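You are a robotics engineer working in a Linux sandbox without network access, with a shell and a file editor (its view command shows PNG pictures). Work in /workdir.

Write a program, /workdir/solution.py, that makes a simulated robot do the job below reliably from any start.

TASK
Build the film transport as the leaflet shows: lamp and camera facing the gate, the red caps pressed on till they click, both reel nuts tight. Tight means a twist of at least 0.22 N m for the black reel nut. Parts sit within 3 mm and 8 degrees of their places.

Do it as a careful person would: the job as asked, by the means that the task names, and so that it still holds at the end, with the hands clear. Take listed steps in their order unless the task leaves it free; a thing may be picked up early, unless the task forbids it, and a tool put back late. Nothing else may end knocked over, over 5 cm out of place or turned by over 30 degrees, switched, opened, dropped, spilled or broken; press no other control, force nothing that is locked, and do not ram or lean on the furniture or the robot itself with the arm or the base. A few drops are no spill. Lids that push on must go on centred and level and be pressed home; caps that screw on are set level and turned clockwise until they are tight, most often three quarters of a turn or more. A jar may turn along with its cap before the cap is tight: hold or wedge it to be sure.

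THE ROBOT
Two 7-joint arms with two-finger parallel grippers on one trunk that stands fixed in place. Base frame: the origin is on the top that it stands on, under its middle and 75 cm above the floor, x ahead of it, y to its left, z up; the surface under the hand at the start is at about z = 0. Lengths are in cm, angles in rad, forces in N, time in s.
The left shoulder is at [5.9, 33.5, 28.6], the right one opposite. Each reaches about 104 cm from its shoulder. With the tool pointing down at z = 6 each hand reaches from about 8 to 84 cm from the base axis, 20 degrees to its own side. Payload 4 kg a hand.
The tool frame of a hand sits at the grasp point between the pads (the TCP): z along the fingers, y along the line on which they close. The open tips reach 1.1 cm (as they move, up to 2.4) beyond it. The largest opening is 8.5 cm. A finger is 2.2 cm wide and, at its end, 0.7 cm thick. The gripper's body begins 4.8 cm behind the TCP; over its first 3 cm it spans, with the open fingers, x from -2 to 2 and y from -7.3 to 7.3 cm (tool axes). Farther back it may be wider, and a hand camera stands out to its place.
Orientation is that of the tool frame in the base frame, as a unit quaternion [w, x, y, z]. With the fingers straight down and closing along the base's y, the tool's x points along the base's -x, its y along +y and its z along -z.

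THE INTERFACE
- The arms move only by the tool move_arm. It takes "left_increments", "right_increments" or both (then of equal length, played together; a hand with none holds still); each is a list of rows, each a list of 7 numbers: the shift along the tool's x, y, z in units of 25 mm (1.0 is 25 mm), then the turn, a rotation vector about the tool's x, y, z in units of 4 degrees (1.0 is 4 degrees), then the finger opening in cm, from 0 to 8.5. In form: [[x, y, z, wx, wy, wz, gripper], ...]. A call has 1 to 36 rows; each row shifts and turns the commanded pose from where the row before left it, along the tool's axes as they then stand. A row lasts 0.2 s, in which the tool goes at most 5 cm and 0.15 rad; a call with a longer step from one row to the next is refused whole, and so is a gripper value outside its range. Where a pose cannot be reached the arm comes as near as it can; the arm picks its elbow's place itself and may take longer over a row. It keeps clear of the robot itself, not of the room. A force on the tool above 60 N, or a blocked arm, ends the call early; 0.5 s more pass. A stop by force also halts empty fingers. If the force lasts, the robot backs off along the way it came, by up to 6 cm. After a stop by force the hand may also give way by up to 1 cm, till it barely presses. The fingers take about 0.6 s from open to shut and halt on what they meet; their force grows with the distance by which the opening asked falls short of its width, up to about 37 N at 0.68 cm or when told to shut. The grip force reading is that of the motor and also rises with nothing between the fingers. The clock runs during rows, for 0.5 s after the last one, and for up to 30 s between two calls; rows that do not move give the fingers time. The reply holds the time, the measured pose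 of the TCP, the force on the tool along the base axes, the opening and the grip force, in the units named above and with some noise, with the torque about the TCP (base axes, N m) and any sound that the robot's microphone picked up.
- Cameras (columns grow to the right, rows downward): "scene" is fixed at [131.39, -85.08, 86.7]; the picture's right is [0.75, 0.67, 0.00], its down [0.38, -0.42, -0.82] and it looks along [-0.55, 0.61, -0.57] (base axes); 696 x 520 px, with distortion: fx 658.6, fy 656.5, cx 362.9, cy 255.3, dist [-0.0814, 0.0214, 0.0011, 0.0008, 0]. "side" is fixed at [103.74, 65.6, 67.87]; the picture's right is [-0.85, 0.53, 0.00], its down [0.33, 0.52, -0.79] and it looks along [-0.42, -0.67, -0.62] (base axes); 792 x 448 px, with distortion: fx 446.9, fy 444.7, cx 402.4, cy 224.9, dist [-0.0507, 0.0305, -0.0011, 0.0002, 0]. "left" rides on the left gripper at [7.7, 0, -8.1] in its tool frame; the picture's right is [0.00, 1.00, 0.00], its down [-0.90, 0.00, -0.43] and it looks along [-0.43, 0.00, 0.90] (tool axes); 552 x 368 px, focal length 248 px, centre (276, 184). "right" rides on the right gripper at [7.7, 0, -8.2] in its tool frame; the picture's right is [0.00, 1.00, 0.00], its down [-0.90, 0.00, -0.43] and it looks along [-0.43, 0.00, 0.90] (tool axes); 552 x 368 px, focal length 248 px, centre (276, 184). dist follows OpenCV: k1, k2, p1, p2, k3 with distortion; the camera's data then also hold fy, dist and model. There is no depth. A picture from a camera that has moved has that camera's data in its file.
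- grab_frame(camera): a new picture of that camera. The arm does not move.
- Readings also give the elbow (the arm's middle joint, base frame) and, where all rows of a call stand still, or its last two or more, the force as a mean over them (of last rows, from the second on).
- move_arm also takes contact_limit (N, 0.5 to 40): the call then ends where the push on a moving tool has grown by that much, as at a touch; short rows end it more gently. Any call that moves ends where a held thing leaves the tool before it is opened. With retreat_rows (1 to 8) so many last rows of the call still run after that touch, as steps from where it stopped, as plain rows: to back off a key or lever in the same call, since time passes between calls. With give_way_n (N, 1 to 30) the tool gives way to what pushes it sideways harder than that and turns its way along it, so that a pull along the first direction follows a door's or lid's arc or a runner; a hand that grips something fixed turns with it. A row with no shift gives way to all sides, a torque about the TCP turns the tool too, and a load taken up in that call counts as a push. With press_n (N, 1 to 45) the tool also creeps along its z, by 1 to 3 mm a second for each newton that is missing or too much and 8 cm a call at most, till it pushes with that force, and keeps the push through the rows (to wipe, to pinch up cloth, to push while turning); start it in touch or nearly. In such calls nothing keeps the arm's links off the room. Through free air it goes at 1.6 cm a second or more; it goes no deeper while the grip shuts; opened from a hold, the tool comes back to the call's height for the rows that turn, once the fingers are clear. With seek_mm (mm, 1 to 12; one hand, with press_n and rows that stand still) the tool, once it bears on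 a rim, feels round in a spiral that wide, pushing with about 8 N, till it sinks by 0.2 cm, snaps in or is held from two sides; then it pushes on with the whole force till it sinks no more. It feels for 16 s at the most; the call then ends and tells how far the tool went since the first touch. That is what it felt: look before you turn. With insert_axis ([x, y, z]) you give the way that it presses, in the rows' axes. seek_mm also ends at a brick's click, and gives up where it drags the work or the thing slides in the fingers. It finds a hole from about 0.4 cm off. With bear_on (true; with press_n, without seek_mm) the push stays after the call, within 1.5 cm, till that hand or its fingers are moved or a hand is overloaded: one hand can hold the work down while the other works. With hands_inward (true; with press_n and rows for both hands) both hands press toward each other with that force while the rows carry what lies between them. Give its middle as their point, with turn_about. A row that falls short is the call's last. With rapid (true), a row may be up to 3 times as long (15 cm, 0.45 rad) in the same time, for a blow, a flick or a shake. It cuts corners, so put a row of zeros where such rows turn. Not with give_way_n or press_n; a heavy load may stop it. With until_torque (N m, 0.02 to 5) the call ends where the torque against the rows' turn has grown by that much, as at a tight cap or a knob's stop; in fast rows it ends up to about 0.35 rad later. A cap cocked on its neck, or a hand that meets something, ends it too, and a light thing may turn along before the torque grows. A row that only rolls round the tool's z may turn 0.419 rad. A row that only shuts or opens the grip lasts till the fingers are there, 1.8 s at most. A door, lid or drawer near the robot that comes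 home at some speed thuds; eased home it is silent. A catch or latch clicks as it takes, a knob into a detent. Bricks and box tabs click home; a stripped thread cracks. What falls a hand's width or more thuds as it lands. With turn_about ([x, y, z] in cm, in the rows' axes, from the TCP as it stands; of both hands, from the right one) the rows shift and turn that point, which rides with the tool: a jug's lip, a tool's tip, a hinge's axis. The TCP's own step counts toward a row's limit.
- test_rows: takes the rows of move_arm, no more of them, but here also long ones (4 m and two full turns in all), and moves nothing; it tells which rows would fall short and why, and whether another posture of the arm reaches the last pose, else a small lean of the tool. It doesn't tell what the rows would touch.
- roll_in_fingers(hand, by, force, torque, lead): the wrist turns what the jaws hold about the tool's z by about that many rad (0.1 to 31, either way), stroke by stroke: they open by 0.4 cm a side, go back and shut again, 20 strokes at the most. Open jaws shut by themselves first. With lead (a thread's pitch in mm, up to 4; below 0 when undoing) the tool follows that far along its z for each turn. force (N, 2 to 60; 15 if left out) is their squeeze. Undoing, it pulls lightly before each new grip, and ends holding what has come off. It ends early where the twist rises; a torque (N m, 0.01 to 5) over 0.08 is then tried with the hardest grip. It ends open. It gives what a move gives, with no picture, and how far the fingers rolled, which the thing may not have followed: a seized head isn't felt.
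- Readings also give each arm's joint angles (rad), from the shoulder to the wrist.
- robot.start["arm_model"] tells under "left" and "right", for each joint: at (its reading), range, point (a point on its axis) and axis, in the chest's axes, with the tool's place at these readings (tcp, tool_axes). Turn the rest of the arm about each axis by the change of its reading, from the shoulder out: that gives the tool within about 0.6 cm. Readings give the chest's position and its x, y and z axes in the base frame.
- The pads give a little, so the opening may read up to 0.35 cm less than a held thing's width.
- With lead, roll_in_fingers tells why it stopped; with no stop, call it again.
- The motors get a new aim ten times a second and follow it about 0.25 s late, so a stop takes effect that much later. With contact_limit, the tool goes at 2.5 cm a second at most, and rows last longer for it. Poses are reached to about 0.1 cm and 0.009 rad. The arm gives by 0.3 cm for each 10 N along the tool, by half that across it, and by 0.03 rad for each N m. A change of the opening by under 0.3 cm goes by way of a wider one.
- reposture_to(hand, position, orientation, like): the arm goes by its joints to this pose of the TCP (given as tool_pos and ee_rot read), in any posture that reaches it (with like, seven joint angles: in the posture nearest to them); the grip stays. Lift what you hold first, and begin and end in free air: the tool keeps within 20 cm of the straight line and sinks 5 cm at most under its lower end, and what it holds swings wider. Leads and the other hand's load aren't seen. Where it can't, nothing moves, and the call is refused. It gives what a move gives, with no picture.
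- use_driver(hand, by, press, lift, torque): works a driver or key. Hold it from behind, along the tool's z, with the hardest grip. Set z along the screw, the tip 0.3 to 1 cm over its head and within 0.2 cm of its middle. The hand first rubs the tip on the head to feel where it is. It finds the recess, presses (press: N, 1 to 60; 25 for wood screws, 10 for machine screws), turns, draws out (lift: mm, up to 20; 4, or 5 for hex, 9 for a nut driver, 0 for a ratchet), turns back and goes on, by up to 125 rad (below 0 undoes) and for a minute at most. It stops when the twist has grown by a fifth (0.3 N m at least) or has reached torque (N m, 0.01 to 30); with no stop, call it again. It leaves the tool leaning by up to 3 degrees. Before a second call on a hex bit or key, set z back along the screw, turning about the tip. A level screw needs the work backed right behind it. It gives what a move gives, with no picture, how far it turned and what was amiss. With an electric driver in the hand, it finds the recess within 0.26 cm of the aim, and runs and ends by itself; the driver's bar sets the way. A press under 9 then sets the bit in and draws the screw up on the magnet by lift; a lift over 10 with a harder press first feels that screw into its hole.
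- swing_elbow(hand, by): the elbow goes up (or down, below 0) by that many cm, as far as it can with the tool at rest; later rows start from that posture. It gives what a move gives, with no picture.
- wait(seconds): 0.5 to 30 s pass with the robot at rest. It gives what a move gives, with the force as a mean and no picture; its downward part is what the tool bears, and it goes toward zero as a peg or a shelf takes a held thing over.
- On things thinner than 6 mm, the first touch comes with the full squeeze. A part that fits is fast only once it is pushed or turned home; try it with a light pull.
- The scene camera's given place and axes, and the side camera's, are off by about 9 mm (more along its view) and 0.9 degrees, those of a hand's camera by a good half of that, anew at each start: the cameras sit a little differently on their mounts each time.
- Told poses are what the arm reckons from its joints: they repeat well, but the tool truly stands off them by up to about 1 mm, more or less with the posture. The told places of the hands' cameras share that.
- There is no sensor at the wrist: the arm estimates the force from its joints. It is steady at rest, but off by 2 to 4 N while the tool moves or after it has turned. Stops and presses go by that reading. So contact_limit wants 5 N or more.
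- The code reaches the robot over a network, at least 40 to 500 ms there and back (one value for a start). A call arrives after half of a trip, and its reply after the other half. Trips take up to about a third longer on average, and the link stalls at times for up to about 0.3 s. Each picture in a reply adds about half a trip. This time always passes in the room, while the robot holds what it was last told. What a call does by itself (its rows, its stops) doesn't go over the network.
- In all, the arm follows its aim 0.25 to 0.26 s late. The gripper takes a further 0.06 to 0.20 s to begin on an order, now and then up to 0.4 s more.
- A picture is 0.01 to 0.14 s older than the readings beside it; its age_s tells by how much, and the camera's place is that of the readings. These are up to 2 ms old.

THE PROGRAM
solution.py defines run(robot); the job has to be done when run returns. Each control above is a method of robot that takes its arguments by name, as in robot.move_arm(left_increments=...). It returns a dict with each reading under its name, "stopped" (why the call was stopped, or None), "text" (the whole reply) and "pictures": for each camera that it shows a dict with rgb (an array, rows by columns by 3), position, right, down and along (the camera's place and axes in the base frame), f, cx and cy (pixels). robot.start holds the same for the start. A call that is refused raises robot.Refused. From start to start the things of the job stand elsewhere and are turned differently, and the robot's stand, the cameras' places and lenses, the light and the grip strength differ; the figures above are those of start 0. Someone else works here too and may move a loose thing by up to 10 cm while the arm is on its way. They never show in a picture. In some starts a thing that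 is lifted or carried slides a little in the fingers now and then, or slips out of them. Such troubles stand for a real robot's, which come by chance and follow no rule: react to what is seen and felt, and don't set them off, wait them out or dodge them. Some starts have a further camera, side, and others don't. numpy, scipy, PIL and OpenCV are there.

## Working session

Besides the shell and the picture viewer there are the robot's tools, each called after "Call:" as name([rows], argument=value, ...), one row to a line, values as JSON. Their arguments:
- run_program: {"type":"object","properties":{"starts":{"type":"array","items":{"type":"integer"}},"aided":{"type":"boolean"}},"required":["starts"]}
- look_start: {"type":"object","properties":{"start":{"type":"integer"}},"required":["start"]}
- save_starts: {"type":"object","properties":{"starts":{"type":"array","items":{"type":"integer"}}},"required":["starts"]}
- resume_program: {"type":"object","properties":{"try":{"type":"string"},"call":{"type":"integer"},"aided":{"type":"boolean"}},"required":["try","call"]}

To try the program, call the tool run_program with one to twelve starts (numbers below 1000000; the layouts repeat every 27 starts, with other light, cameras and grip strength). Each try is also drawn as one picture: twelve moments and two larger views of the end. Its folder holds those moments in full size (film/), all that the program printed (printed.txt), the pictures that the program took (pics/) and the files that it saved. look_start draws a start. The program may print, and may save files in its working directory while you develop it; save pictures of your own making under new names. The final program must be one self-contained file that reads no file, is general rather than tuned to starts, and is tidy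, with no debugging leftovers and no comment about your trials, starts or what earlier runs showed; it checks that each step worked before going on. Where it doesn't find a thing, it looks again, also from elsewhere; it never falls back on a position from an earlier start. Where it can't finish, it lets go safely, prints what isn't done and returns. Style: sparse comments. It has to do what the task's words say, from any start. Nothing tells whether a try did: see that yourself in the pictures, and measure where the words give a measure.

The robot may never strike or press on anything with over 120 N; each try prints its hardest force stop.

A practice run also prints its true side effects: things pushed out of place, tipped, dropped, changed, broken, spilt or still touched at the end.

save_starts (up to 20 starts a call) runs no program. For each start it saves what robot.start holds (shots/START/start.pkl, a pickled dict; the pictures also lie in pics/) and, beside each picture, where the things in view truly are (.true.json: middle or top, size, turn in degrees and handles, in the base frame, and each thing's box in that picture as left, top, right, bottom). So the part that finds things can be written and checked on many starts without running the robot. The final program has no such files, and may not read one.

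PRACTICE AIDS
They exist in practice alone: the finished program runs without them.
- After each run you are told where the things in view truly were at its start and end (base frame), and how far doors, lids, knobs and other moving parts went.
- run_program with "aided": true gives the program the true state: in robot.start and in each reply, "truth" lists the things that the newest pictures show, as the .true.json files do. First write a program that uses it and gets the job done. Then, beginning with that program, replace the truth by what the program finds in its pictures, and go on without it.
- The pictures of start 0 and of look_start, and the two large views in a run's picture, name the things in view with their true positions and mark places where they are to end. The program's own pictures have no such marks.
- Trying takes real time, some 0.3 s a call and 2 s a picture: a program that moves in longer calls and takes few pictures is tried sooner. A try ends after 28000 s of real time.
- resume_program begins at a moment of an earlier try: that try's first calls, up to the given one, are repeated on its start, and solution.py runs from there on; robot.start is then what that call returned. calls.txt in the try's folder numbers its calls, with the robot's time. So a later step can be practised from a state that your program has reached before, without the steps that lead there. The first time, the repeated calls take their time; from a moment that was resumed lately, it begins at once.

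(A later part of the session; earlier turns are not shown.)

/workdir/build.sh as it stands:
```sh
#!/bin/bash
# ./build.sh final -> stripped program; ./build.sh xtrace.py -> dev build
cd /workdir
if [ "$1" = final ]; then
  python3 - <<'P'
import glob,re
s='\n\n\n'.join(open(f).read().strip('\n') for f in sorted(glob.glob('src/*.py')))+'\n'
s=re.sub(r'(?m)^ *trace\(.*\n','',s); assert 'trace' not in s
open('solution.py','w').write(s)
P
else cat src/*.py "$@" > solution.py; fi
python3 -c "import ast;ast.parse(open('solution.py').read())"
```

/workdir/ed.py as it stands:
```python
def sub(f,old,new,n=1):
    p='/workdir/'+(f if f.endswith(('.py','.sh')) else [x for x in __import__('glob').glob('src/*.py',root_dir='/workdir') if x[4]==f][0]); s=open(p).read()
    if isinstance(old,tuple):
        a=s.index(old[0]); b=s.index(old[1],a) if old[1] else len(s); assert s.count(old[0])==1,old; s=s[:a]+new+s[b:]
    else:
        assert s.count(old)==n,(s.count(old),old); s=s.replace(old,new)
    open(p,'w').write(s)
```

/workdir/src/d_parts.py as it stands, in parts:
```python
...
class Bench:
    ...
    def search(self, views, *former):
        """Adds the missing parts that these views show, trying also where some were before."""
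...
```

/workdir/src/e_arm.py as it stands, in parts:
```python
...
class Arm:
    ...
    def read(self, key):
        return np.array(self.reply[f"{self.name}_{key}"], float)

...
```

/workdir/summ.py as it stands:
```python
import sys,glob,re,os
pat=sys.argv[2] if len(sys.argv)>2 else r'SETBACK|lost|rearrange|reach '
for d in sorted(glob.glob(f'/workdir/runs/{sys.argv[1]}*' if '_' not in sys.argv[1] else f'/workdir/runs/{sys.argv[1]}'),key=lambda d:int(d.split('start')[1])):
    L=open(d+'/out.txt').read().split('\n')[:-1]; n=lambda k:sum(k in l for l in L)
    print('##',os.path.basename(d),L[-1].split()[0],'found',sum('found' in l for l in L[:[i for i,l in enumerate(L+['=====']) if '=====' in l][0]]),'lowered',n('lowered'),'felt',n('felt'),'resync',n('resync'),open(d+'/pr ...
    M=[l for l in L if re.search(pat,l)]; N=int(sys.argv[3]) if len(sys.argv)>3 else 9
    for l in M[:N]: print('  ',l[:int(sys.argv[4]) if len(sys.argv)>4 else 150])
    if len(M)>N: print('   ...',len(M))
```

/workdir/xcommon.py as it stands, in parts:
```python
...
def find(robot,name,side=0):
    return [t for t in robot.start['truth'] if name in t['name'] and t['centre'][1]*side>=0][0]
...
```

```bash
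cd /workdir && python3 summ.py 018 'SETBACK|nudge|lost|pressed home' 14 130; cat runs/018_*/printed.txt | head; grep -c "pressed .*True" runs/01[78]_*/out.txt | awk -F: '{printf $2" "}'; echo; grep -c "rose to the torque" runs/01[78]_*/out.txt | awk -F: '{printf $2" "}'
```

```text
## 018_start298 [1344|41m|p124] found 21 lowered 20 felt 2 resync 3 
   [136|6m|p25] SETBACK the right arm stopped: stopped in row 1 (right hand): the held thing left the tool; the commanded pose is now
   [223|8m|p35] SETBACK the left arm stopped: stopped in row 10 (left hand): the held thing left the tool; the commanded pose is now 
   [824|23m|p105] SETBACK the right arm stopped: stopped in row 6 (right hand): the held thing left the tool; the commanded pose is n
## 018_start299 [1136|35m|p94] found 21 lowered 20 felt 5 resync 3 
## 018_start300 [1534|44m|p141] found 21 lowered 20 felt 8 resync 15 
   [394|13m|p51] SETBACK the left arm stopped: stopped in row 20 (left hand): the held thing left the tool; the commanded pose is now
   [742|22m|p93] SETBACK the red cap has slipped
   [1294|37m|p133] SETBACK the right arm stopped: stopped in row 13 (right hand): the held thing left the tool; the commanded pose is
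## 018_start302 [1356|40m|p109] found 21 lowered 20 felt 4 resync 2 
   [354|11m|p45] SETBACK the fingers did not get the brass spacer
## 018_start304 [1313|40m|p112] found 21 lowered 20 felt 1 resync 7 
   [360|11m|p48] SETBACK the fingers did not get the brass spacer
## 018_start305 [1333|40m|p123] found 21 lowered 20 felt 2 resync 12 
   [764|23m|p95] SETBACK the right arm stopped: stopped in row 1 (right hand): the held thing left the tool; the commanded pose is no
## 018_start306 [1177|38m|p106] found 21 lowered 20 felt 4 resync 8 
   [312|10m|p45] SETBACK the fingers did not get the brass spacer
## 018_start312 [1203|37m|p109] found 21 lowered 20 felt 5 resync 5 
   [409|13m|p60] SETBACK the fingers did not get the white roller
## 018_start315 [1375|41m|p119] found 21 lowered 20 felt 5 resync 12 
   [332|11m|p45] SETBACK the fingers did not get the lamp house
## 018_start316 [1309|40m|p113] found 21 lowered 22 felt 9 resync 7 
## 018_start317 [1367|38m|p108] found 21 lowered 20 felt 2 resync 6 
## 018_start322 [1430|42m|p123] found 21 lowered 20 felt 5 resync 12 
4 4 4 4 4 4 4 4 4 4 4 4 4 4 4 4 4 4 4 4 4 4 4 4 
2 2 2 2 2 2 2 2 2 2 2 2 2 2 2 2 2 2 2 2 2 2 2 2 
```

```bash
cd /workdir && python3 - <<'P'
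import glob,cv2,re,numpy as np
rows=[]
for kind,nxt in (('pressure plate','camera'),('film gate','pressure plate')):
    ims=[]
    for r in ['018_start322','018_start312','018_start302','017_start274','017_start282','018_start316']:
        L=open(f'runs/{r}/out.txt').read()
        seg=L[L.find('===== '+kind):L.find('===== '+nxt)]
        p=int(re.findall(r'\|p(\d+)\] in hand',seg)[-1]); q=int(re.findall(r'\|p(\d+)\] fitted',seg)[-1])
        ims.append(np.vstack([cv2.imread(f'runs/{r}/dbg/{p:03d}_in.png'),cv2.imread(f'runs/{r}/dbg/{q:03d}_fi.png')]))
    rows.append(np.hstack(ims))
im=np.vstack(rows); cv2.imwrite('v/a.png',(255*(im/255.)**.7).astype(np.uint8))
P
awk '/===== /{k=$0} /lowered|felt/{print k, $0}' runs/018_start316/out.txt | cut -c1-150 | awk '/felt/||/lowered [1-9]/' | head -20; grep -A12 "has slipped" runs/018_start300/out.txt | cut -c1-130
```

```text
[201|7m|p32] ===== pressure plate [239|8m|p37] lowered 2.45 [ 0.07 -0.1 ] [0. 0.]
[201|7m|p32] ===== pressure plate [248|9m|p37] felt [ 0.14 0.25 -0.15]
[381|12m|p53] ===== brass spacer on the right corner pin [399|12m|p55] lowered 3.77 [0.21 0.04] [0.12 0.06]
[381|12m|p53] ===== brass spacer on the right corner pin [404|13m|p55] felt [-0.03 0.22 2.89]
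[381|12m|p53] ===== brass spacer on the right corner pin [410|13m|p55] felt [-0.03 0.37 -0.22]
[441|14m|p59] ===== white roller on the right corner pin [464|14m|p61] lowered 2.8 [ 0.08 -0.06] [ 0. -0.02]
[441|14m|p59] ===== white roller on the right corner pin [470|15m|p61] felt [-0.32 0.17 2.03]
[441|14m|p59] ===== white roller on the right corner pin [476|15m|p61] felt [-0.24 -0.01 0.91]
[441|14m|p59] ===== white roller on the right corner pin [483|15m|p62] lowered 2.74 [-0.06 -0.03] [ 0. -0.02]
[441|14m|p59] ===== white roller on the right corner pin [485|16m|p62] felt [-0.1 -0.06 2.03]
[441|14m|p59] ===== white roller on the right corner pin [493|16m|p62] felt [-0.23 0.03 0.8 ]
[441|14m|p59] ===== white roller on the right corner pin [499|16m|p63] lowered 2.77 [-0.01 -0.05] [ 0. -0.02]
[441|14m|p59] ===== white roller on the right corner pin [503|17m|p63] felt [-0.22 -0. 0.76]
[441|14m|p59] ===== white roller on the right corner pin [509|17m|p63] felt [-0.19 0.04 -0.02]
[742|22m|p93] SETBACK the red cap has slipped
[744|22m|p94] in hand [ 0.01 -0.07 -0.99 -0.07] [([-0., 0., -0., 0., 0., -0.]), ([-0.26, -0. , -0.08, 0. , -0.25, 0. ])]
[744|22m|p94] held err 0
[756|22m|p94] ===== red cap on the right inner pin
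[767|22m|p97] found red cap [ 52.65 -26.06 2. ] 90 0.66
[767|22m|p97] ends 0.97 1.02
[774|22m|p98] pick right red cap [ 61.37 -29.02 1.8 ] cost 2.7 lean [0. 0.] err 0
[780|23m|p98] gripped 1.76 1.8
[785|23m|p99] in hand [ 0.39 -0.57 -0.57 -0.63] [([ 0.02, -0. , 0. , -0. , -0.01, -0. ]), ([-0.02, -0.01, 0.08, -0. , -2.38, -0. ]
[785|23m|p99] held err 0
[785|23m|p99] deck [-0.1 -0.15 0.06] 454 0.55
[788|23m|p99] lowered 0.11 [0.03 0.12] [0.02 0.03]
[795|23m|p99] pressed [ 0.01 0.11 -0.02] True
```

View /workdir/v/a.png

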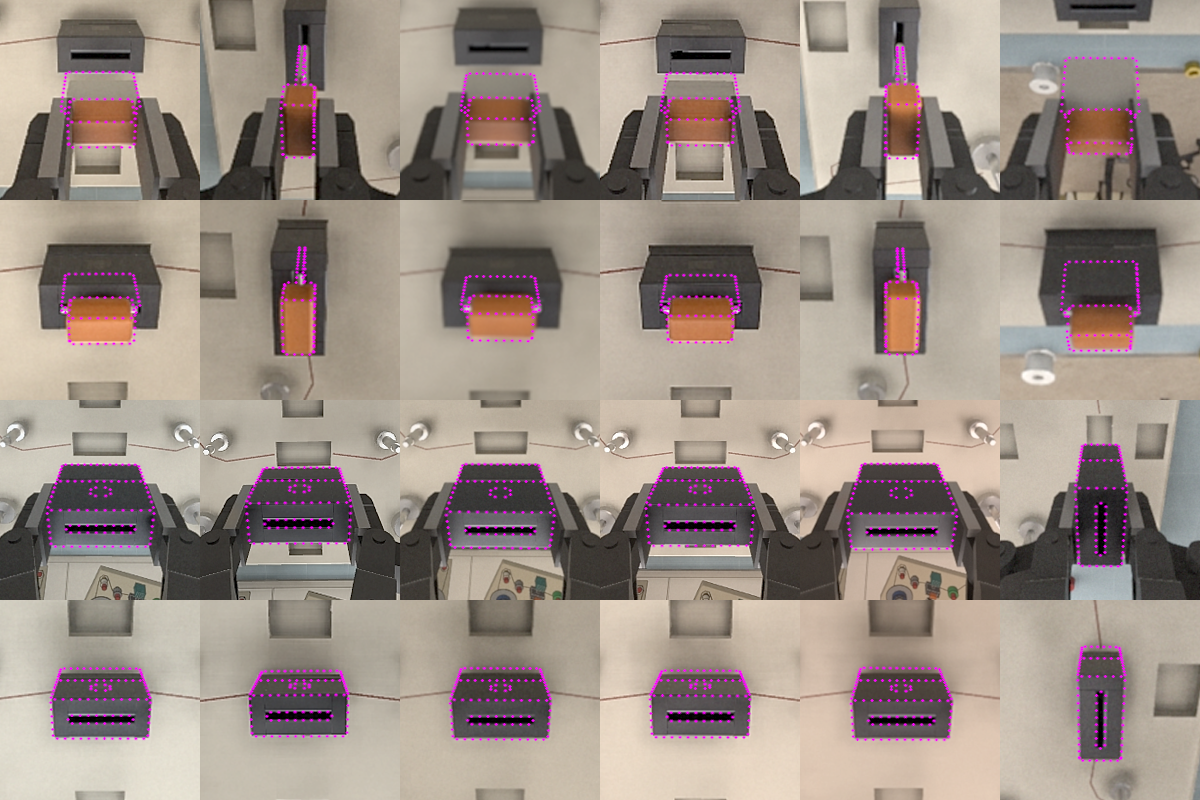

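```bash
cd /workdir && grep -E '^\[(44[1-9]|4[5-9][0-9]|50[0-9])\|' runs/018_start316/all.txt | grep -E "pick|in hand|deck|press_n|contact" | sed -E 's/J \[[^]]*\]//; s/move_arm . \{[^}]*\}//' | cut -c1-230; grep calibrated runs/018_start316/out.txt; python3 - <<'P'
import glob,re,collections
C=collections.Counter()
for f in sorted(glob.glob('/workdir/runs/01[4-8]_*/out.txt')):
    seq=[];k=None
    for l in list(open(f))+['] ===== end']:
        if '=====' in l:
            if len(seq)>3: print(f.split('/')[-2],k,' '.join(seq))
            if seq: C[len(seq)]+=1
            k=l.split('===== ')[1].strip(); seq=[]
        m=re.search(r'lowered (\S+)',l)
        if m: seq.append('L'+m[1])
        m=re.search(r'(felt|pressed) \[.* (\S+) ?\]',l)
        if m: seq.append('f'+m[2])
print(C)
P
```

```text
[441|14m|p59] deck [-0.02 -0. 0.03] 390 0.53
[450|14m|p60] pick right white roller [75.33 -8.65 2.1 ] cost 2.6 lean [15. 15.] err 0
[456|14m|p60]  [74.95 -8.85 3.99] F [-0.6 0. 0.7] w 4.52  
[461|14m|p61] in hand [ 0.52 0.53 -0.45 0.04] [([-0.12, 0.01, -0.01, 0. , 0. , 0.02]), ([-0.27, 0.02, -0.08, 0. , -6.2 , 0.03])]
[461|14m|p61] deck [ 0.01 0.19 -0.07] 385 0.62
[464|14m|p61]  [ 63.28 -15.84 10.69] F [-0.1 -0.4 0.5] w 2.48  stopped in row 7 (right hand): the force on the tool changed by as much as was asked; the commanded pose now lies on the row's line, as far along as the tool got
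[470|15m|p61]  [ 62.88 -15.61 9.92] F [-0.8 -0.8 0.2] w 2.48  the right tool went since the first touch: [-0.42, 0.22, -0.78] stopped in row 4 (right hand): it sank and bears again, or is held from two sides; the commanded pose is
[476|15m|p61]  [ 62.96 -15.79 8.8 ] F [-0.8 2.6 1.5] w 2.48  the right tool went since the first touch: [0.06, -0.2, -1.11] stopped in row 4 (right hand): it sank and bears again, or is held from two sides; the commanded pose is n
[479|15m|p62] in hand [ 0.7 -0.29 -0.29 0.48] [([-0.04, 0.02, -0. , 0. , -0.02, 0.01]), ([-0.2 , 0.03, -0.01, 0. , -8.45, 0.01])]
[479|15m|p62] deck [ 0. -0.02 0.01] 365 0.57
[483|15m|p62]  [ 63.14 -15.83 10.62] F [-0.3 0.3 -0.9] w 2.48  stopped in row 7 (right hand): the force on the tool changed by as much as was asked; the commanded pose now lies on the row's line, as far along as the tool got
[485|16m|p62]  [ 63.1 -15.86 9.91] F [-0.9 0.4 -0.4] w 2.48  the right tool went since the first touch: [-0.04, -0.1, -0.61] stopped in row 4 (right hand): it sank and bears again, or is held from two sides; the commanded pose is 
[493|16m|p62]  [ 62.97 -15.77 8.68] F [-1.1 -1.1 0.5] w 2.45  the right tool went since the first touch: [-0.1, 0.11, -1.25] stopped in row 4 (right hand): it sank and bears again, or is held from two sides; the commanded pose is 
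[496|16m|p63] in hand [ 0.69 -0.31 -0.31 0.48] [([-0.03, 0.03, -0. , 0. , -0.03, 0.02]), ([-0.16, 0.02, -0.03, 0.01, -7.63, 0.07])]
[496|16m|p63] deck [ 0.01 0.02 -0.01] 369 0.57
[499|16m|p63]  [ 63.2 -15.83 10.65] F [-2.5 0.1 1.2] w 2.45  stopped in row 5 (right hand): the force on the tool changed by as much as was asked; the commanded pose now lies on the row's line, as far along as the tool got
[503|17m|p63]  [ 62.99 -15.78 8.64] F [-0.2 -0.2 1.1] w 2.45  the right tool went since the first touch: [-0.13, 0.0, -1.92] stopped in row 4 (right hand): it sank and bears again, or is held from two sides; the commanded pose is 
[509|17m|p63]  [ 63.02 -15.74 7.86] F [0. 1.2 0.4] w 2.45  the right tool went since the first touch: [0.04, 0.03, -0.78] stopped in row 4 (right hand): it sank and bears again, or is held from two sides; the commanded pose is now
[41|1m|p6] calibrated left [57. -3.13] [ 0.4 0.21 -0.41]
[76|1m|p17] calibrated right [57.04 -3.04] [-0.09 -0.06 -0.42]
017_start293 red cap on the right corner pin L0.06 f-0.44 f-1.26 L0.03 f-1.28 f-3.7 L0.02 f-0.41 f-1.39
018_start316 white roller on the right corner pin L2.8 f2.03 f0.91 L2.74 f2.03 f0.8 L2.77 f0.76 f-0.02
Counter({1: 702, 2: 423, 3: 17, 9: 2})
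```

```bash
cd /workdir && python3 - <<'P'
from ed import sub
sub('g','''        for _ in range(2):
            if short > play and''','''        for _ in range(4):
            if short > play and''')
P
./build.sh xtrace.py
```

```text
(no output)
```

Call:
run_program(starts=[324,325,327,330,332,333,336,338,340,345,347,350])

```text
start 324: the program ran to its end; ended at 1274 s after 473 calls; force stops 0; side effects: none; picture: runs/019_start324/film.png
truly, at the start (base frame, cm): reel platter middle [46.5, -29.8, 2.0], turned 90.0 degrees; yellow film core middle [68.8, 37.2, 0.8], turned -64.0 degrees; brass spacer middle [57.2, 30.9, 1.6], turned 66.0 degrees; white guide roller middle [70.9, -35.5, 2.1], turned -110.0 degrees; reel platter middle [46.5, 23.8, 2.0], turned 90.0 degrees; blue film core middle [60.1, -28.5, 1.9], turned 100.0 degrees; brass spacer middle [50.7, 32.1, 0.5], turned 2.0 degrees; white guide roller middle [44.5, 32.2, 1.5], turned -69.0 degrees; green cleaning roller middle [37.5, 27.9, 2.1], turned -43.0 degrees; film sprocket middle [51.0, -38.2, 1.6], turned 168.0 degrees; film gate middle [61.5, -20.9, 3.4], turned -3.0 degrees; pressure plate middle [55.9, 18.8, 1.6], turned 146.0 degrees; lamp house middle [71.9, -27.8, 3.4], turned 10.0 degrees; scanner camera middle [69.5, 29.1, 3.5], turned -1.0 degrees; black reel nut middle [59.8, -41.1, 0.7], turned -82.0 degrees; black reel nut middle [71.8, 22.4, 1.8], turned -85.0 degrees
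truly, at the end (base frame, cm): reel platter middle [52.7, -12.8, 5.9], turned 116.0 degrees; yellow film core middle [52.6, -12.9, 6.1], turned -110.0 degrees; brass spacer middle [63.6, -15.6, 4.6], turned 22.0 degrees; white guide roller middle [63.6, -15.6, 6.1], turned -109.0 degrees; reel platter middle [52.7, 6.8, 5.9], turned 60.0 degrees; blue film core middle [52.8, 6.8, 6.1], turned 145.0 degrees; brass spacer middle [63.6, 9.6, 4.6], turned 77.0 degrees; white guide roller middle [63.6, 9.6, 6.1], turned -175.0 degrees; green cleaning roller middle [61.2, -10.0, 6.1], turned -59.0 degrees; film sprocket middle [61.2, 4.0, 6.1], turned -74.0 degrees; film gate middle [59.8, -3.0, 5.4], turned -90.0 degrees; pressure plate middle [59.8, -2.9, 7.2], turned 90.0 degrees; lamp house middle [64.1, -3.0, 5.4], turned 91.0 degrees; scanner camera middle [52.3, -3.0, 5.5], turned 90.0 degrees; black reel nut middle [52.7, -12.8, 7.6], turned -66.0 degrees; black reel nut middle [52.7, 6.8, 7.6], turned -90.0 degrees

start 325: the program ran to its end; ended at 1700 s after 622 calls; force stops 0; side effects: none; picture: runs/019_start325/film.png
truly, at the start (base frame, cm): reel platter middle [38.6, -32.7, 2.0], turned -107.0 degrees; yellow film core middle [65.7, 36.1, 0.8], turned 9.0 degrees; brass spacer middle [69.7, -25.7, 1.6], turned -112.0 degrees; white guide roller middle [64.2, -42.5, 1.0], turned 106.0 degrees; reel platter middle [40.5, 32.1, 1.8], turned 5.0 degrees; blue film core middle [51.4, -37.5, 1.7], turned 83.0 degrees; brass spacer middle [41.5, 16.8, 1.6], turned -30.0 degrees; white guide roller middle [71.7, 25.9, 1.5], turned -79.0 degrees; green cleaning roller middle [65.2, 10.1, 2.1], turned -76.0 degrees; film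 sprocket middle [71.5, -37.2, 1.6], turned 5.0 degrees; film gate middle [65.9, -1.1, 3.4], turned -142.0 degrees; pressure plate middle [69.4, 13.2, 1.5], turned -93.0 degrees; lamp house middle [68.6, -30.5, 3.4], turned 14.0 degrees; scanner camera middle [57.1, 34.2, 2.4], turned -28.0 degrees; black reel nut middle [51.0, -24.0, 1.8], turned 90.0 degrees; black reel nut middle [49.2, 34.7, 0.7], turned 136.0 degrees
truly, at the end (base frame, cm): reel platter middle [47.7, -12.8, 5.9], turned -62.0 degrees; yellow film core middle [47.7, -12.8, 6.1], turned -36.0 degrees; brass spacer middle [58.6, -15.6, 4.6], turned -98.0 degrees; white guide roller middle [58.6, -15.6, 6.1], turned 107.0 degrees; reel platter middle [47.7, 6.8, 5.9], turned -49.0 degrees; blue film core middle [47.7, 6.9, 6.1], turned -151.0 degrees; brass spacer middle [58.6, 9.6, 4.6], turned -51.0 degrees; white guide roller middle [58.6, 9.5, 6.1], turned -62.0 degrees; green cleaning roller middle [56.2, -10.0, 6.1], turned -106.0 degrees; film sprocket middle [56.2, 4.0, 6.1], turned -15.0 degrees; film gate middle [54.8, -3.0, 5.4], turned -90.0 degrees; pressure plate middle [54.8, -3.0, 7.2], turned 90.0 degrees; lamp house middle [59.1, -3.0, 5.4], turned 90.0 degrees; scanner camera middle [47.3, -3.0, 5.5], turned 90.0 degrees; black reel nut middle [47.7, -12.8, 7.6], turned 86.0 degrees; black reel nut middle [47.7, 6.8, 7.6], turned 39.0 degrees

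start 327: the program ran to its end; ended at 1514 s after 566 calls; force stops 0; side effects: none; picture: runs/019_start327/film.png
truly, at the start (base frame, cm): reel platter middle [35.1, -34.2, 2.0], turned -111.0 degrees; yellow film core middle [56.5, 31.7, 1.7], turned -105.0 degrees; brass spacer middle [41.5, 15.0, 1.6], turned -74.0 degrees; white guide roller middle [46.8, -39.5, 1.2], turned -1.0 degrees; reel platter middle [41.5, 23.8, 2.0], turned 90.0 degrees; blue film core middle [55.9, -42.8, 0.8], turned 124.0 degrees; brass spacer middle [69.1, 3.1, 1.6], turned 54.0 degrees; white guide roller middle [38.4, 32.8, 1.0], turned 81.0 degrees; green cleaning roller middle [46.4, 34.9, 1.0], turned 91.0 degrees; film sprocket middle [49.1, -33.1, 2.1], turned -80.0 degrees; film gate middle [55.6, -23.4, 3.4], turned 7.0 degrees; pressure plate middle [63.0, 15.7, 1.6], turned 102.0 degrees; lamp house middle [45.2, -25.5, 3.4], turned -89.0 degrees; scanner camera middle [70.4, 35.6, 2.4], turned 167.0 degrees; black reel nut middle [66.2, -39.9, 0.7], turned -160.0 degrees; black reel nut middle [59.4, 23.1, 1.8], turned -78.0 degrees
truly, at the end (base frame, cm): reel platter middle [47.7, -12.8, 5.9], turned -52.0 degrees; yellow film core middle [47.8, -12.8, 6.1], turned 118.0 degrees; brass spacer middle [58.7, 9.6, 4.6], turned -101.0 degrees; white guide roller middle [58.6, -15.6, 6.1], turned -142.0 degrees; reel platter middle [47.7, 6.8, 5.9], turned 61.0 degrees; blue film core middle [47.6, 6.9, 6.1], turned -179.0 degrees; brass spacer middle [58.6, -15.6, 4.6], turned 38.0 degrees; white guide roller middle [58.6, 9.6, 6.1], turned 142.0 degrees; green cleaning roller middle [56.2, -10.0, 6.1], turned 0.0 degrees;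 film sprocket middle [56.2, 4.0, 6.1], turned -49.0 degrees; film gate middle [54.8, -3.0, 5.4], turned -90.0 degrees; pressure plate middle [54.7, -3.0, 7.2], turned 90.0 degrees; lamp house middle [59.2, -3.1, 5.4], turned 90.0 degrees; scanner camera middle [47.3, -2.9, 5.5], turned 90.0 degrees; black reel nut middle [47.7, -12.8, 7.6], turned -76.0 degrees; black reel nut middle [47.7, 6.8, 7.6], turned -113.0 degrees

start 330: the program ran to its end; ended at 1391 s after 478 calls; force stops 0; side effects: none; picture: runs/019_start330/film.png
truly, at the start (base frame, cm): reel platter middle [46.5, -29.8, 2.0], turned 90.0 degrees; yellow film core middle [50.1, 22.0, 1.9], turned 155.0 degrees; brass spacer middle [53.1, -21.5, 1.6], turned 56.0 degrees; white guide roller middle [37.7, -32.9, 2.1], turned 144.0 degrees; reel platter middle [36.9, 25.7, 2.0], turned 134.0 degrees; blue film core middle [65.2, -30.2, 1.9], turned -69.0 degrees; brass spacer middle [67.2, 22.3, 1.6], turned -69.0 degrees; white guide roller middle [73.7, 21.0, 2.1], turned -93.0 degrees; green cleaning roller middle [47.3, 33.7, 1.0], turned 39.0 degrees; film sprocket middle [47.4, -38.7, 1.0], turned -41.0 degrees; film gate middle [73.0, -17.6, 3.4], turned -87.0 degrees; pressure plate middle [61.8, 19.2, 1.6], turned 94.0 degrees; lamp house middle [58.2, -22.5, 3.4], turned 150.0 degrees; scanner camera middle [73.4, 34.8, 2.0], turned 164.0 degrees; black reel nut middle [55.6, -38.8, 0.7], turned 18.0 degrees; black reel nut middle [66.5, 17.0, 1.8], turned 170.0 degrees
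truly, at the end (base frame, cm): reel platter middle [52.7, -12.9, 5.9], turned 119.0 degrees; yellow film core middle [52.7, -12.9, 6.1], turned 125.0 degrees; brass spacer middle [63.6, -15.6, 4.6], turned 11.0 degrees; white guide roller middle [63.6, -15.6, 6.1], turned 115.0 degrees; reel platter middle [52.7, 6.8, 5.9], turned 27.0 degrees; blue film core middle [52.7, 6.8, 6.1], turned -25.0 degrees; brass spacer middle [63.6, 9.5, 4.6], turned -53.0 degrees; white guide roller middle [63.6, 9.5, 6.1], turned -138.0 degrees; green cleaning roller middle [61.2, -10.0, 6.1], turned -82.0 degrees; film sprocket middle [61.2, 4.0, 6.1], turned 74.0 degrees; film gate middle [59.8, -3.1, 5.4], turned -90.0 degrees; pressure plate middle [59.7, -3.1, 7.2], turned 90.0 degrees; lamp house middle [64.1, -3.0, 5.4], turned 90.0 degrees; scanner camera middle [52.3, -3.1, 5.5], turned 90.0 degrees; black reel nut middle [52.7, -12.8, 7.6], turned 116.0 degrees; black reel nut middle [52.7, 6.8, 7.6], turned 88.0 degrees

start 332: the program ran to its end; ended at 1374 s after 537 calls; force stops 0; side effects: none; picture: runs/019_start332/film.png
truly, at the start (base frame, cm): reel platter middle [44.6, -34.1, 1.7], turned 65.0 degrees; yellow film core middle [60.1, 32.8, 1.9], turned 91.0 degrees; brass spacer middle [69.6, 18.6, 1.6], turned -155.0 degrees; white guide roller middle [65.7, -34.9, 1.0], turned 118.0 degrees; reel platter middle [41.6, 36.2, 2.0], turned 11.0 degrees; blue film core middle [58.5, -23.8, 1.9], turned -101.0 degrees; brass spacer middle [66.5, 34.9, 1.6], turned -145.0 degrees; white guide roller middle [71.9, 38.1, 1.0], turned -32.0 degrees; green cleaning roller middle [56.0, 21.0, 2.1], turned -152.0 degrees; film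 sprocket middle [72.6, -1.8, 2.1], turned -155.0 degrees; film gate middle [55.1, -34.7, 2.8], turned 57.0 degrees; pressure plate middle [50.3, 36.6, 1.1], turned 131.0 degrees; lamp house middle [74.7, -10.5, 3.4], turned -111.0 degrees; scanner camera middle [72.2, 31.1, 3.5], turned 179.0 degrees; black reel nut middle [65.6, -24.9, 1.8], turned 151.0 degrees; black reel nut middle [50.3, 27.1, 1.8], turned 19.0 degrees
truly, at the end (base frame, cm): reel platter middle [52.7, -7.8, 5.9], turned 120.0 degrees; yellow film core middle [52.6, -7.7, 6.1], turned 46.0 degrees; brass spacer middle [63.6, -10.6, 4.6], turned -115.0 degrees; white guide roller middle [63.6, -10.6, 6.1], turned -153.0 degrees; reel platter middle [52.7, 11.8, 5.9], turned -54.0 degrees; blue film core middle [52.7, 11.7, 6.1], turned -72.0 degrees; brass spacer middle [63.6, 14.6, 4.6], turned -161.0 degrees; white guide roller middle [63.6, 14.6, 6.1], turned -136.0 degrees; green cleaning roller middle [61.2, -5.0, 6.1], turned -136.0 degrees; film sprocket middle [61.2, 9.0, 6.1], turned -125.0 degrees; film gate middle [59.8, 2.0, 5.4], turned 90.0 degrees; pressure plate middle [59.8, 1.9, 7.2], turned 90.0 degrees; lamp house middle [64.1, 2.0, 5.4], turned 89.0 degrees; scanner camera middle [52.3, 2.0, 5.5], turned 90.0 degrees; black reel nut middle [52.7, -7.8, 7.6], turned 145.0 degrees; black reel nut middle [52.7, 11.8, 7.6], turned -17.0 degrees

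start 333: the program ran to its end; ended at 1211 s after 477 calls; force stops 0; side effects: none; picture: runs/019_start333/film.png
truly, at the start (base frame, cm): reel platter middle [38.1, -33.3, 2.0], turned -15.0 degrees; yellow film core middle [48.0, 15.8, 1.9], turned -1.0 degrees; brass spacer middle [53.9, 37.9, 0.5], turned -6.0 degrees; white guide roller middle [51.4, -22.5, 2.1], turned 12.0 degrees; reel platter middle [46.1, 26.8, 2.0], turned -124.0 degrees; blue film core middle [55.1, -39.8, 0.8], turned 39.0 degrees; brass spacer middle [76.7, 20.3, 0.5], turned 91.0 degrees; white guide roller middle [60.1, 21.5, 2.1], turned 60.0 degrees; green cleaning roller middle [76.0, 33.6, 1.0], turned 131.0 degrees; film sprocket middle [59.0, -25.6, 2.1], turned 111.0 degrees; film gate middle [73.5, -1.6, 3.4], turned -64.0 degrees; pressure plate middle [62.0, 16.2, 1.6], turned -65.0 degrees; lamp house middle [68.7, -42.4, 2.3], turned 35.0 degrees; scanner camera middle [71.3, 26.6, 3.5], turned 98.0 degrees; black reel nut middle [65.3, -31.6, 1.8], turned -27.0 degrees; black reel nut middle [67.5, 19.7, 1.8], turned -111.0 degrees
truly, at the end (base frame, cm): reel platter middle [52.6, -12.8, 5.9], turned -30.0 degrees; yellow film core middle [52.7, -12.8, 6.1], turned 59.0 degrees; brass spacer middle [63.7, 9.6, 4.6], turned -22.0 degrees; white guide roller middle [63.6, -15.6, 6.1], turned -34.0 degrees; reel platter middle [52.8, 6.8, 5.9], turned -139.0 degrees; blue film core middle [52.7, 6.8, 6.1], turned 159.0 degrees; brass spacer middle [63.6, -15.6, 4.6], turned 46.0 degrees; white guide roller middle [63.7, 9.6, 6.1], turned 59.0 degrees; green cleaning roller middle [61.2, -10.0, 6.1], turned 56.0 degrees; film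 sprocket middle [61.2, 4.0, 6.1], turned 126.0 degrees; film gate middle [59.8, -3.1, 5.4], turned -90.0 degrees; pressure plate middle [59.8, -3.1, 7.2], turned 90.0 degrees; lamp house middle [64.1, -3.0, 5.4], turned 90.0 degrees; scanner camera middle [52.4, -3.0, 5.5], turned 90.0 degrees; black reel nut middle [52.7, -12.8, 7.6], turned -24.0 degrees; black reel nut middle [52.7, 6.8, 7.6], turned -149.0 degrees

start 336: the program ran to its end; ended at 1315 s after 510 calls; force stops 0; side effects: none; picture: runs/019_start336/film.png
truly, at the start (base frame, cm): reel platter middle [37.3, -32.4, 2.0], turned -22.0 degrees; yellow film core middle [57.0, 26.2, 1.9], turned 90.0 degrees; brass spacer middle [76.6, 22.7, 0.5], turned 43.0 degrees; white guide roller middle [71.4, -28.3, 2.1], turned 116.0 degrees; reel platter middle [48.1, 27.9, 2.0], turned -174.0 degrees; blue film core middle [62.4, -26.1, 1.9], turned 54.0 degrees; brass spacer middle [59.1, 17.8, 1.6], turned -32.0 degrees; white guide roller middle [37.0, 26.9, 2.1], turned 94.0 degrees; green cleaning roller middle [73.1, 12.3, 2.1], turned 170.0 degrees; film sprocket middle [72.6, -22.4, 2.1], turned -123.0 degrees; film gate middle [64.8, -40.9, 1.1], turned -5.0 degrees; pressure plate middle [63.7, 35.6, 2.1], turned 165.0 degrees; lamp house middle [46.2, -21.5, 3.4], turned 101.0 degrees; scanner camera middle [69.5, 27.0, 3.5], turned -92.0 degrees; black reel nut middle [55.0, -38.9, 0.7], turned -24.0 degrees; black reel nut middle [69.1, 33.6, 0.7], turned -30.0 degrees
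truly, at the end (base frame, cm): reel platter middle [52.7, -12.8, 5.9], turned 67.0 degrees; yellow film core middle [52.8, -12.7, 6.1], turned 60.0 degrees; brass spacer middle [63.7, 9.6, 4.6], turned 42.0 degrees; white guide roller middle [63.6, -15.6, 6.1], turned 131.0 degrees; reel platter middle [52.7, 6.8, 5.9], turned 169.0 degrees; blue film core middle [52.8, 6.7, 6.1], turned 96.0 degrees; brass spacer middle [63.6, -15.6, 4.6], turned -23.0 degrees; white guide roller middle [63.6, 9.6, 6.1], turned 95.0 degrees; green cleaning roller middle [61.2, -10.0, 6.1], turned 154.0 degrees; film sprocket middle [61.2, 4.0, 6.1], turned -109.0 degrees; film gate middle [59.9, -2.9, 5.4], turned -90.0 degrees; pressure plate middle [59.9, -2.9, 7.2], turned 90.0 degrees; lamp house middle [64.2, -3.0, 5.4], turned 90.0 degrees; scanner camera middle [52.4, -3.0, 5.5], turned 90.0 degrees; black reel nut middle [52.7, -12.8, 7.6], turned 77.0 degrees; black reel nut middle [52.7, 6.8, 7.6], turned 9.0 degrees

start 338: the program ran to its end; ended at 1142 s after 426 calls; force stops 0; side effects: none; picture: runs/019_start338/film.png
truly, at the start (base frame, cm): reel platter middle [41.5, -34.8, 2.0], turned 90.0 degrees; yellow film core middle [60.6, 15.0, 1.9], turned 2.0 degrees; brass spacer middle [60.7, -26.0, 1.6], turned -72.0 degrees; white guide roller middle [51.6, -29.5, 2.1], turned -156.0 degrees; reel platter middle [41.5, 18.8, 2.0], turned 90.0 degrees; blue film core middle [59.3, -31.9, 1.9], turned -160.0 degrees; brass spacer middle [67.5, -25.7, 1.6], turned 106.0 degrees; white guide roller middle [39.9, 27.4, 1.0], turned -129.0 degrees; green cleaning roller middle [54.6, 30.2, 1.0], turned -116.0 degrees; film sprocket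 middle [49.4, -45.9, 1.0], turned 78.0 degrees; film gate middle [33.0, -36.8, 3.4], turned 94.0 degrees; pressure plate middle [69.1, 30.6, 2.1], turned -78.0 degrees; lamp house middle [67.3, -32.6, 3.4], turned 179.0 degrees; scanner camera middle [62.1, 22.0, 3.5], turned -110.0 degrees; black reel nut middle [62.9, -44.3, 0.7], turned -60.0 degrees; black reel nut middle [63.5, 30.9, 0.7], turned -169.0 degrees
truly, at the end (base frame, cm): reel platter middle [47.7, -17.8, 5.9], turned 105.0 degrees; yellow film core middle [47.8, -17.9, 6.1], turned -58.0 degrees; brass spacer middle [58.6, -20.6, 4.6], turned -116.0 degrees; white guide roller middle [58.6, -20.6, 6.1], turned -141.0 degrees; reel platter middle [47.7, 1.8, 5.9], turned 60.0 degrees; blue film core middle [47.8, 1.8, 6.1], turned -116.0 degrees; brass spacer middle [58.6, 4.6, 4.6], turned 142.0 degrees; white guide roller middle [58.6, 4.6, 6.1], turned -53.0 degrees; green cleaning roller middle [56.2, -15.0, 6.1], turned -160.0 degrees; film sprocket middle [56.2, -1.0, 6.1], turned 123.0 degrees; film gate middle [54.9, -8.0, 5.4], turned -90.0 degrees; pressure plate middle [54.9, -7.9, 7.2], turned -90.0 degrees; lamp house middle [59.2, -8.0, 5.4], turned 90.0 degrees; scanner camera middle [47.3, -8.1, 5.5], turned 90.0 degrees; black reel nut middle [47.7, -17.8, 7.6], turned 20.0 degrees; black reel nut middle [47.7, 1.8, 7.6], turned 142.0 degrees

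start 340: the program ran to its end; ended at 1465 s after 582 calls; force stops 0; side effects: none; picture: runs/019_start340/film.png
truly, at the start (base frame, cm): reel platter middle [48.2, -29.3, 1.7], turned 175.0 degrees; yellow film core middle [63.2, 44.3, 0.8], turned 138.0 degrees; brass spacer middle [76.5, 25.9, 0.5], turned -91.0 degrees; white guide roller middle [76.8, -7.4, 1.5], turned -159.0 degrees; reel platter middle [43.9, 35.1, 2.0], turned 167.0 degrees; blue film core middle [62.8, -26.6, 1.9], turned 62.0 degrees; brass spacer middle [69.1, 17.4, 1.6], turned -64.0 degrees; white guide roller middle [74.6, 44.4, 1.0], turned -52.0 degrees; green cleaning roller middle [59.1, 36.0, 2.1], turned 41.0 degrees; film sprocket middle [40.0, -22.8, 2.1], turned 80.0 degrees; film gate middle [71.5, -29.8, 2.3], turned -163.0 degrees; pressure plate middle [49.3, 25.0, 1.6], turned -4.0 degrees; lamp house middle [71.0, -24.7, 3.4], turned 170.0 degrees; scanner camera middle [74.4, 34.3, 3.5], turned 23.0 degrees; black reel nut middle [48.7, -19.7, 1.8], turned 23.0 degrees; black reel nut middle [58.3, 26.4, 1.8], turned 144.0 degrees
truly, at the end (base frame, cm): reel platter middle [52.7, -2.8, 5.9], turned -164.0 degrees; yellow film core middle [52.6, -2.7, 6.1], turned 18.0 degrees; brass spacer middle [63.6, 19.6, 4.6], turned -92.0 degrees; white guide roller middle [63.6, -5.6, 6.1], turned -78.0 degrees; reel platter middle [52.7, 16.8, 5.9], turned 135.0 degrees; blue film core middle [52.7, 16.7, 6.1], turned 107.0 degrees; brass spacer middle [63.6, -5.6, 4.6], turned -79.0 degrees; white guide roller middle [63.6, 19.6, 6.1], turned -67.0 degrees; green cleaning roller middle [61.2, 0.0, 6.1], turned 3.0 degrees; film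 sprocket middle [61.2, 14.0, 6.1], turned 81.0 degrees; film gate middle [59.8, 7.0, 5.4], turned -90.0 degrees; pressure plate middle [59.8, 7.0, 7.2], turned 90.0 degrees; lamp house middle [64.1, 7.0, 5.4], turned 90.0 degrees; scanner camera middle [52.4, 7.0, 5.5], turned 91.0 degrees; black reel nut middle [52.7, -2.8, 7.6], turned 15.0 degrees; black reel nut middle [52.7, 16.8, 7.6], turned -177.0 degrees

start 345: the program ran to its end; ended at 772 s after 228 calls; force stops 0; side effects: none; picture: runs/019_start345/film.png
truly, at the start (base frame, cm): reel platter middle [34.8, -33.0, 2.0], turned 113.0 degrees; yellow film core middle [45.5, 28.7, 1.9], turned -74.0 degrees; brass spacer middle [58.6, 6.7, 1.6], turned -169.0 degrees; white guide roller middle [61.4, -5.5, 2.1], turned 153.0 degrees; reel platter middle [32.7, 28.2, 2.0], turned 101.0 degrees; blue film core middle [55.1, -39.5, 0.8], turned -160.0 degrees; brass spacer middle [64.2, 22.3, 1.6], turned 132.0 degrees; white guide roller middle [59.0, 21.8, 2.1], turned -3.0 degrees; green cleaning roller middle [60.2, 29.7, 2.1], turned 11.0 degrees; film sprocket middle [63.5, -29.1, 2.1], turned 130.0 degrees; film gate middle [44.3, -21.8, 3.4], turned 19.0 degrees; pressure plate middle [67.0, -10.9, 0.9], turned -36.0 degrees; lamp house middle [61.2, -41.1, 1.6], turned -5.0 degrees; scanner camera middle [58.0, 38.4, 2.4], turned 166.0 degrees; black reel nut middle [62.8, -16.7, 1.8], turned 108.0 degrees; black reel nut middle [59.0, 10.1, 1.8], turned 154.0 degrees
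truly, at the end (base frame, cm): reel platter middle [34.8, -33.0, 2.0], turned 113.0 degrees; yellow film core middle [45.5, 28.7, 1.9], turned -74.0 degrees; brass spacer middle [58.6, 6.7, 1.6], turned -169.0 degrees; white guide roller middle [61.4, -5.5, 2.1], turned 153.0 degrees; reel platter middle [32.7, 28.2, 2.0], turned 101.0 degrees; blue film core middle [55.1, -39.5, 0.8], turned -160.0 degrees; brass spacer middle [64.2, 22.3, 1.6], turned 132.0 degrees; white guide roller middle [59.0, 21.8, 2.1], turned -3.0 degrees; green cleaning roller middle [60.2, 29.7, 2.1], turned 11.0 degrees; film sprocket middle [63.5, -29.1, 2.1], turned 130.0 degrees; film gate middle [49.8, -3.0, 5.4], turned 90.0 degrees; pressure plate middle [53.0, -3.0, 4.3], turned 91.0 degrees; lamp house middle [61.2, -41.1, 1.6], turned -5.0 degrees; scanner camera middle [58.0, 38.4, 2.4], turned 166.0 degrees; black reel nut middle [62.8, -16.7, 1.8], turned 108.0 degrees; black reel nut middle [59.0, 10.1, 1.8], turned 154.0 degrees
Not done: pressure plate, camera, lamp house, brass spacer on the left corner pin, brass spacer on the right corner pin, white roller on the left corner pin, white roller on the right corner pin, sprocket on the left inner pin, green roller on the right inner pin, red cap on the left inner pin, red cap on the right inner pin, red cap on the left corner pin, red cap on the right corner pin, reel platter on the left spindle, reel platter on the right spindle, blue core on the left spindle, yellow core on the right spindle, reel nut on the left spindle, reel nut on the right spindle
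Last setback: the pressure plate cannot be gripped where it lies

start 347: the program ran to its end; ended at 1230 s after 470 calls; force stops 0; side effects: none; picture: runs/019_start347/film.png
truly, at the start (base frame, cm): reel platter middle [41.5, -34.8, 2.0], turned 90.0 degrees; yellow film core middle [45.3, 29.1, 0.8], turned -1.0 degrees; brass spacer middle [72.0, 19.1, 0.5], turned 62.0 degrees; white guide roller middle [47.7, -43.4, 1.5], turned -124.0 degrees; reel platter middle [51.0, 15.5, 2.0], turned 85.0 degrees; blue film core middle [60.3, -46.7, 0.8], turned 170.0 degrees; brass spacer middle [64.4, -6.8, 1.6], turned 52.0 degrees; white guide roller middle [40.0, 19.2, 2.1], turned 62.0 degrees; green cleaning roller middle [55.8, 28.9, 1.0], turned -61.0 degrees; film sprocket middle [54.4, -34.6, 2.1], turned 57.0 degrees; film gate middle [61.1, -29.5, 3.4], turned 171.0 degrees; pressure plate middle [70.1, -15.0, 1.6], turned 24.0 degrees; lamp house middle [70.2, -27.3, 3.4], turned 44.0 degrees; scanner camera middle [68.6, 26.2, 3.5], turned -116.0 degrees; black reel nut middle [59.9, -35.6, 1.8], turned 107.0 degrees; black reel nut middle [68.4, 3.4, 1.8], turned 179.0 degrees
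truly, at the end (base frame, cm): reel platter middle [47.7, -17.8, 5.9], turned 120.0 degrees; yellow film core middle [47.6, -17.9, 6.1], turned 0.0 degrees; brass spacer middle [58.6, 4.6, 4.6], turned 67.0 degrees; white guide roller middle [58.6, -20.6, 6.1], turned -31.0 degrees; reel platter middle [47.7, 1.8, 5.9], turned 73.0 degrees; blue film core middle [47.7, 1.7, 6.1], turned -98.0 degrees; brass spacer middle [58.6, -20.6, 4.6], turned 37.0 degrees; white guide roller middle [58.6, 4.6, 6.1], turned -1.0 degrees; green cleaning roller middle [56.2, -15.0, 6.1], turned -30.0 degrees; film sprocket middle [56.3, -1.0, 6.1], turned 87.0 degrees; film gate middle [54.8, -8.1, 5.4], turned 90.0 degrees; pressure plate middle [54.8, -8.1, 7.2], turned 90.0 degrees; lamp house middle [59.2, -8.0, 5.4], turned 90.0 degrees; scanner camera middle [47.3, -8.1, 5.5], turned 90.0 degrees; black reel nut middle [47.7, -17.8, 7.6], turned 101.0 degrees; black reel nut middle [47.7, 1.8, 7.6], turned 143.0 degrees

start 350: the program ran to its end; ended at 1792 s after 645 calls; force stops 0; side effects: none; picture: runs/019_start350/film.png
truly, at the start (base frame, cm): reel platter middle [41.7, -23.8, 2.0], turned 89.0 degrees; yellow film core middle [64.3, 43.7, 0.8], turned 130.0 degrees; brass spacer middle [62.2, 24.7, 1.6], turned 105.0 degrees; white guide roller middle [65.7, -25.9, 2.1], turned 120.0 degrees; reel platter middle [42.0, 39.4, 2.0], turned 22.0 degrees; blue film core middle [51.3, -25.5, 1.9], turned 38.0 degrees; brass spacer middle [65.7, 24.4, 1.6], turned -146.0 degrees; white guide roller middle [76.8, 29.1, 1.5], turned -67.0 degrees; green cleaning roller middle [73.3, 36.6, 2.1], turned 60.0 degrees; film sprocket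 middle [50.6, -15.0, 2.1], turned -150.0 degrees; film gate middle [59.2, -30.5, 1.1], turned 5.0 degrees; pressure plate middle [72.3, 13.1, 1.6], turned -89.0 degrees; lamp house middle [64.0, -18.0, 3.4], turned 109.0 degrees; scanner camera middle [54.7, 45.2, 2.4], turned 70.0 degrees; black reel nut middle [74.6, -22.0, 1.8], turned 51.0 degrees; black reel nut middle [61.3, 29.3, 1.8], turned 110.0 degrees
truly, at the end (base frame, cm): reel platter middle [52.7, -2.8, 5.9], turned 74.0 degrees; yellow film core middle [52.7, -2.7, 6.1], turned -136.0 degrees; brass spacer middle [63.6, 19.6, 4.6], turned -129.0 degrees; white guide roller middle [63.7, -5.6, 6.1], turned 135.0 degrees; reel platter middle [52.7, 16.8, 5.9], turned -8.0 degrees; blue film core middle [52.8, 16.8, 6.1], turned 62.0 degrees; brass spacer middle [63.6, -5.6, 4.6], turned -99.0 degrees; white guide roller middle [63.6, 19.6, 6.1], turned -138.0 degrees; green cleaning roller middle [61.2, 0.0, 6.1], turned 29.0 degrees; film sprocket middle [61.2, 14.0, 6.1], turned -135.0 degrees; film gate middle [59.9, 7.0, 5.4], turned 90.0 degrees; pressure plate middle [59.9, 7.1, 7.2], turned 90.0 degrees; lamp house middle [64.1, 7.0, 5.4], turned 90.0 degrees; scanner camera middle [52.3, 6.9, 5.5], turned 89.0 degrees; black reel nut middle [52.7, -2.8, 7.6], turned 74.0 degrees; black reel nut middle [52.7, 16.8, 7.6], turned 87.0 degrees
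```

```bash
cd /workdir; python3 summ.py 019 'SETBACK|nudge|lost|pressed home' 6 115 | cut -c1-120; awk '/===== pressure plate/{f=1} f' runs/019_start345/out.txt | grep -vE "held|resync|elbow" | cut -c1-200 | head -32
```

```text
## 019_start324 [1270|36m|p104] found 21 lowered 20 felt 5 resync 11 
   [286|9m|p40] SETBACK the right arm stopped: stopped in row 5 (right hand): the held thing left the tool; the comman
## 019_start325 [1696|43m|p145] found 21 lowered 21 felt 6 resync 8 
   [166|6m|p26] SETBACK the right arm stopped: stopped in row 1 (right hand): the held thing left the tool; the comman
   [379|10m|p49] SETBACK the fingers did not get the pressure plate
   [417|11m|p53] SETBACK the left arm stopped: stopped in row 1 (left hand): the held thing left the tool; the command
## 019_start327 [1510|39m|p132] found 21 lowered 20 felt 3 resync 8 
   [473|12m|p60] SETBACK the fingers did not get the white roller
## 019_start330 [1387|39m|p106] found 21 lowered 20 felt 6 resync 8 
## 019_start332 [1370|40m|p123] found 21 lowered 20 felt 7 resync 9 
   [449|13m|p59] SETBACK the fingers did not get the brass spacer
## 019_start333 [1208|36m|p103] found 21 lowered 20 felt 3 resync 10 
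   [176|6m|p31] SETBACK the fingers did not get the pressure plate
## 019_start336 [1312|38m|p112] found 21 lowered 20 felt 8 resync 7 
   [371|10m|p51] SETBACK the fingers did not get the brass spacer
   [700|21m|p85] lost yellow core [56.91 26.06 1.9 ] 0.16 0.0
   [993|30m|p105] SETBACK the reel nut on the left spindle is not tight
## 019_start338 [1138|34m|p91] found 21 lowered 20 felt 2 resync 4 
## 019_start340 [1461|39m|p133] found 21 lowered 20 felt 3 resync 13 
   [811|21m|p98] SETBACK the left arm stopped: stopped in row 1 (left hand): the held thing left the tool; the command
   [890|23m|p108] SETBACK the right arm stopped: stopped in row 2 (right hand): the held thing left the tool; the comm
## 019_start345 [746|22m|p84] found 21 lowered 2 felt 2 resync 3 Not done: pressure plate, camera, lamp house, brass spa
   [171|6m|p31] SETBACK the right arm stopped: stopped in row 6 (right hand): the held thing left the tool; the comman
   [282|10m|p42] SETBACK the pressure plate is not where it belongs
   [294|10m|p45] SETBACK the pressure plate cannot be gripped where it lies
   [327|11m|p48] SETBACK the pressure plate cannot be gripped where it lies
   [361|12m|p51] SETBACK the pressure plate cannot be gripped where it lies
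   [394|13m|p54] SETBACK the pressure plate cannot be gripped where it lies
   ... 16
## 019_start347 [1227|36m|p102] found 21 lowered 20 felt 4 resync 9 
## 019_start350 [1787|43m|p150] found 21 lowered 20 felt 4 resync 11 
   [176|5m|p28] SETBACK the fingers met something over the film gate
   [260|7m|p38] SETBACK the right arm stopped: stopped in row 6 (right hand): the held thing left the tool; the comman
   [318|8m|p45] SETBACK the right arm stopped: stopped in row 6 (right hand): the held thing left the tool; the comman
   [654|15m|p77] SETBACK the left arm stopped: stopped in row 5 (left hand): the held thing left the tool; the command
   [1232|30m|p131] SETBACK the left arm stopped: stopped in row 9 (left hand): the held thing left the tool; the comma
[141|6m|p27] ===== pressure plate
[152|6m|p30] found pressure plate [ 66.98 -10.84 0.83] 74 0.87
[161|6m|p31] pick right pressure plate [ 67.03 -10.95 0.83] cost 12.9 lean [26.31 20. ] err 74
[169|6m|p31] gripped 2.41 2.38
[169|6m|p31] rearrange pressure plate [ 53.31 -28. 1.57] [-0.34 -0.93 0.17] 13
[176|6m|p31] ===== pressure plate
[187|7m|p34] found pressure plate [ 67.15 -11.61 0.84] 70 0.71
[200|7m|p37] found pressure plate [ 67.14 -11.64 0.88] 70 0.68
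[211|7m|p38] pick right pressure plate [ 67.17 -11.69 0.88] cost 12.1 lean [43.38 30. ] err 70
[219|7m|p38] gripped 2.41 2.38
[226|7m|p39] in hand [ 0.41 0.28 -0.46 -0.46] [([ 0.05, 0.01, 0. , -0. , -0.02, 0.01]), ([ 0.28, 0. , 0.15, -0. , 2.29, 0.05])]
[226|7m|p39] deck [-0.01 0.13 -0.17] 248 0.85
[229|8m|p39] lowered 2.68 [0.04 0.09] [-0. 0.01]
[246|8m|p39] felt [ 0.13 -0.33 1.79]
[264|9m|p39] felt [ 0.04 -0.27 -0.19]
[270|9m|p40] deck [ 0.02 -0.07 0.1 ] 229 0.66
[270|9m|p40] fitted? 0.02 0.03 0.0
[270|9m|p40] hop 0 2 16 [1.2 0.5 0.5 2. 0.7 0.3 1.7] [0.9 0.5 0. 2. 1.1 0.4 1.3] [ 0.6 0.7 0. 1.4 -0. 1.1 0.9]
[278|10m|p41] deck [ 0.01 -0.04 0.05] 228 0.87
[278|10m|p41] fitted? 0.01 0.02 0.0
[282|10m|p42] deck [-0.06 -0.04 0.05] 279 0.87
[282|10m|p42] fitted? 0.03 0.02 0.0
[282|10m|p42] SETBACK the pressure plate is not where it belongs
[284|10m|p42] ===== pressure plate
[294|10m|p45] found pressure plate [52.93 -2.96 4.35] 105 0.86
[294|10m|p45] SETBACK the pressure plate cannot be gripped where it lies
[318|10m|p45] ===== pressure plate
[327|11m|p48] found pressure plate [52.91 -2.93 4.35] 106 0.83
[327|11m|p48] SETBACK the pressure plate cannot be gripped where it lies
[351|11m|p48] ===== pressure plate
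[361|11m|p51] found pressure plate [52.92 -2.94 4.37] 107 0.85
[361|12m|p51] SETBACK the pressure plate cannot be gripped where it lies
```

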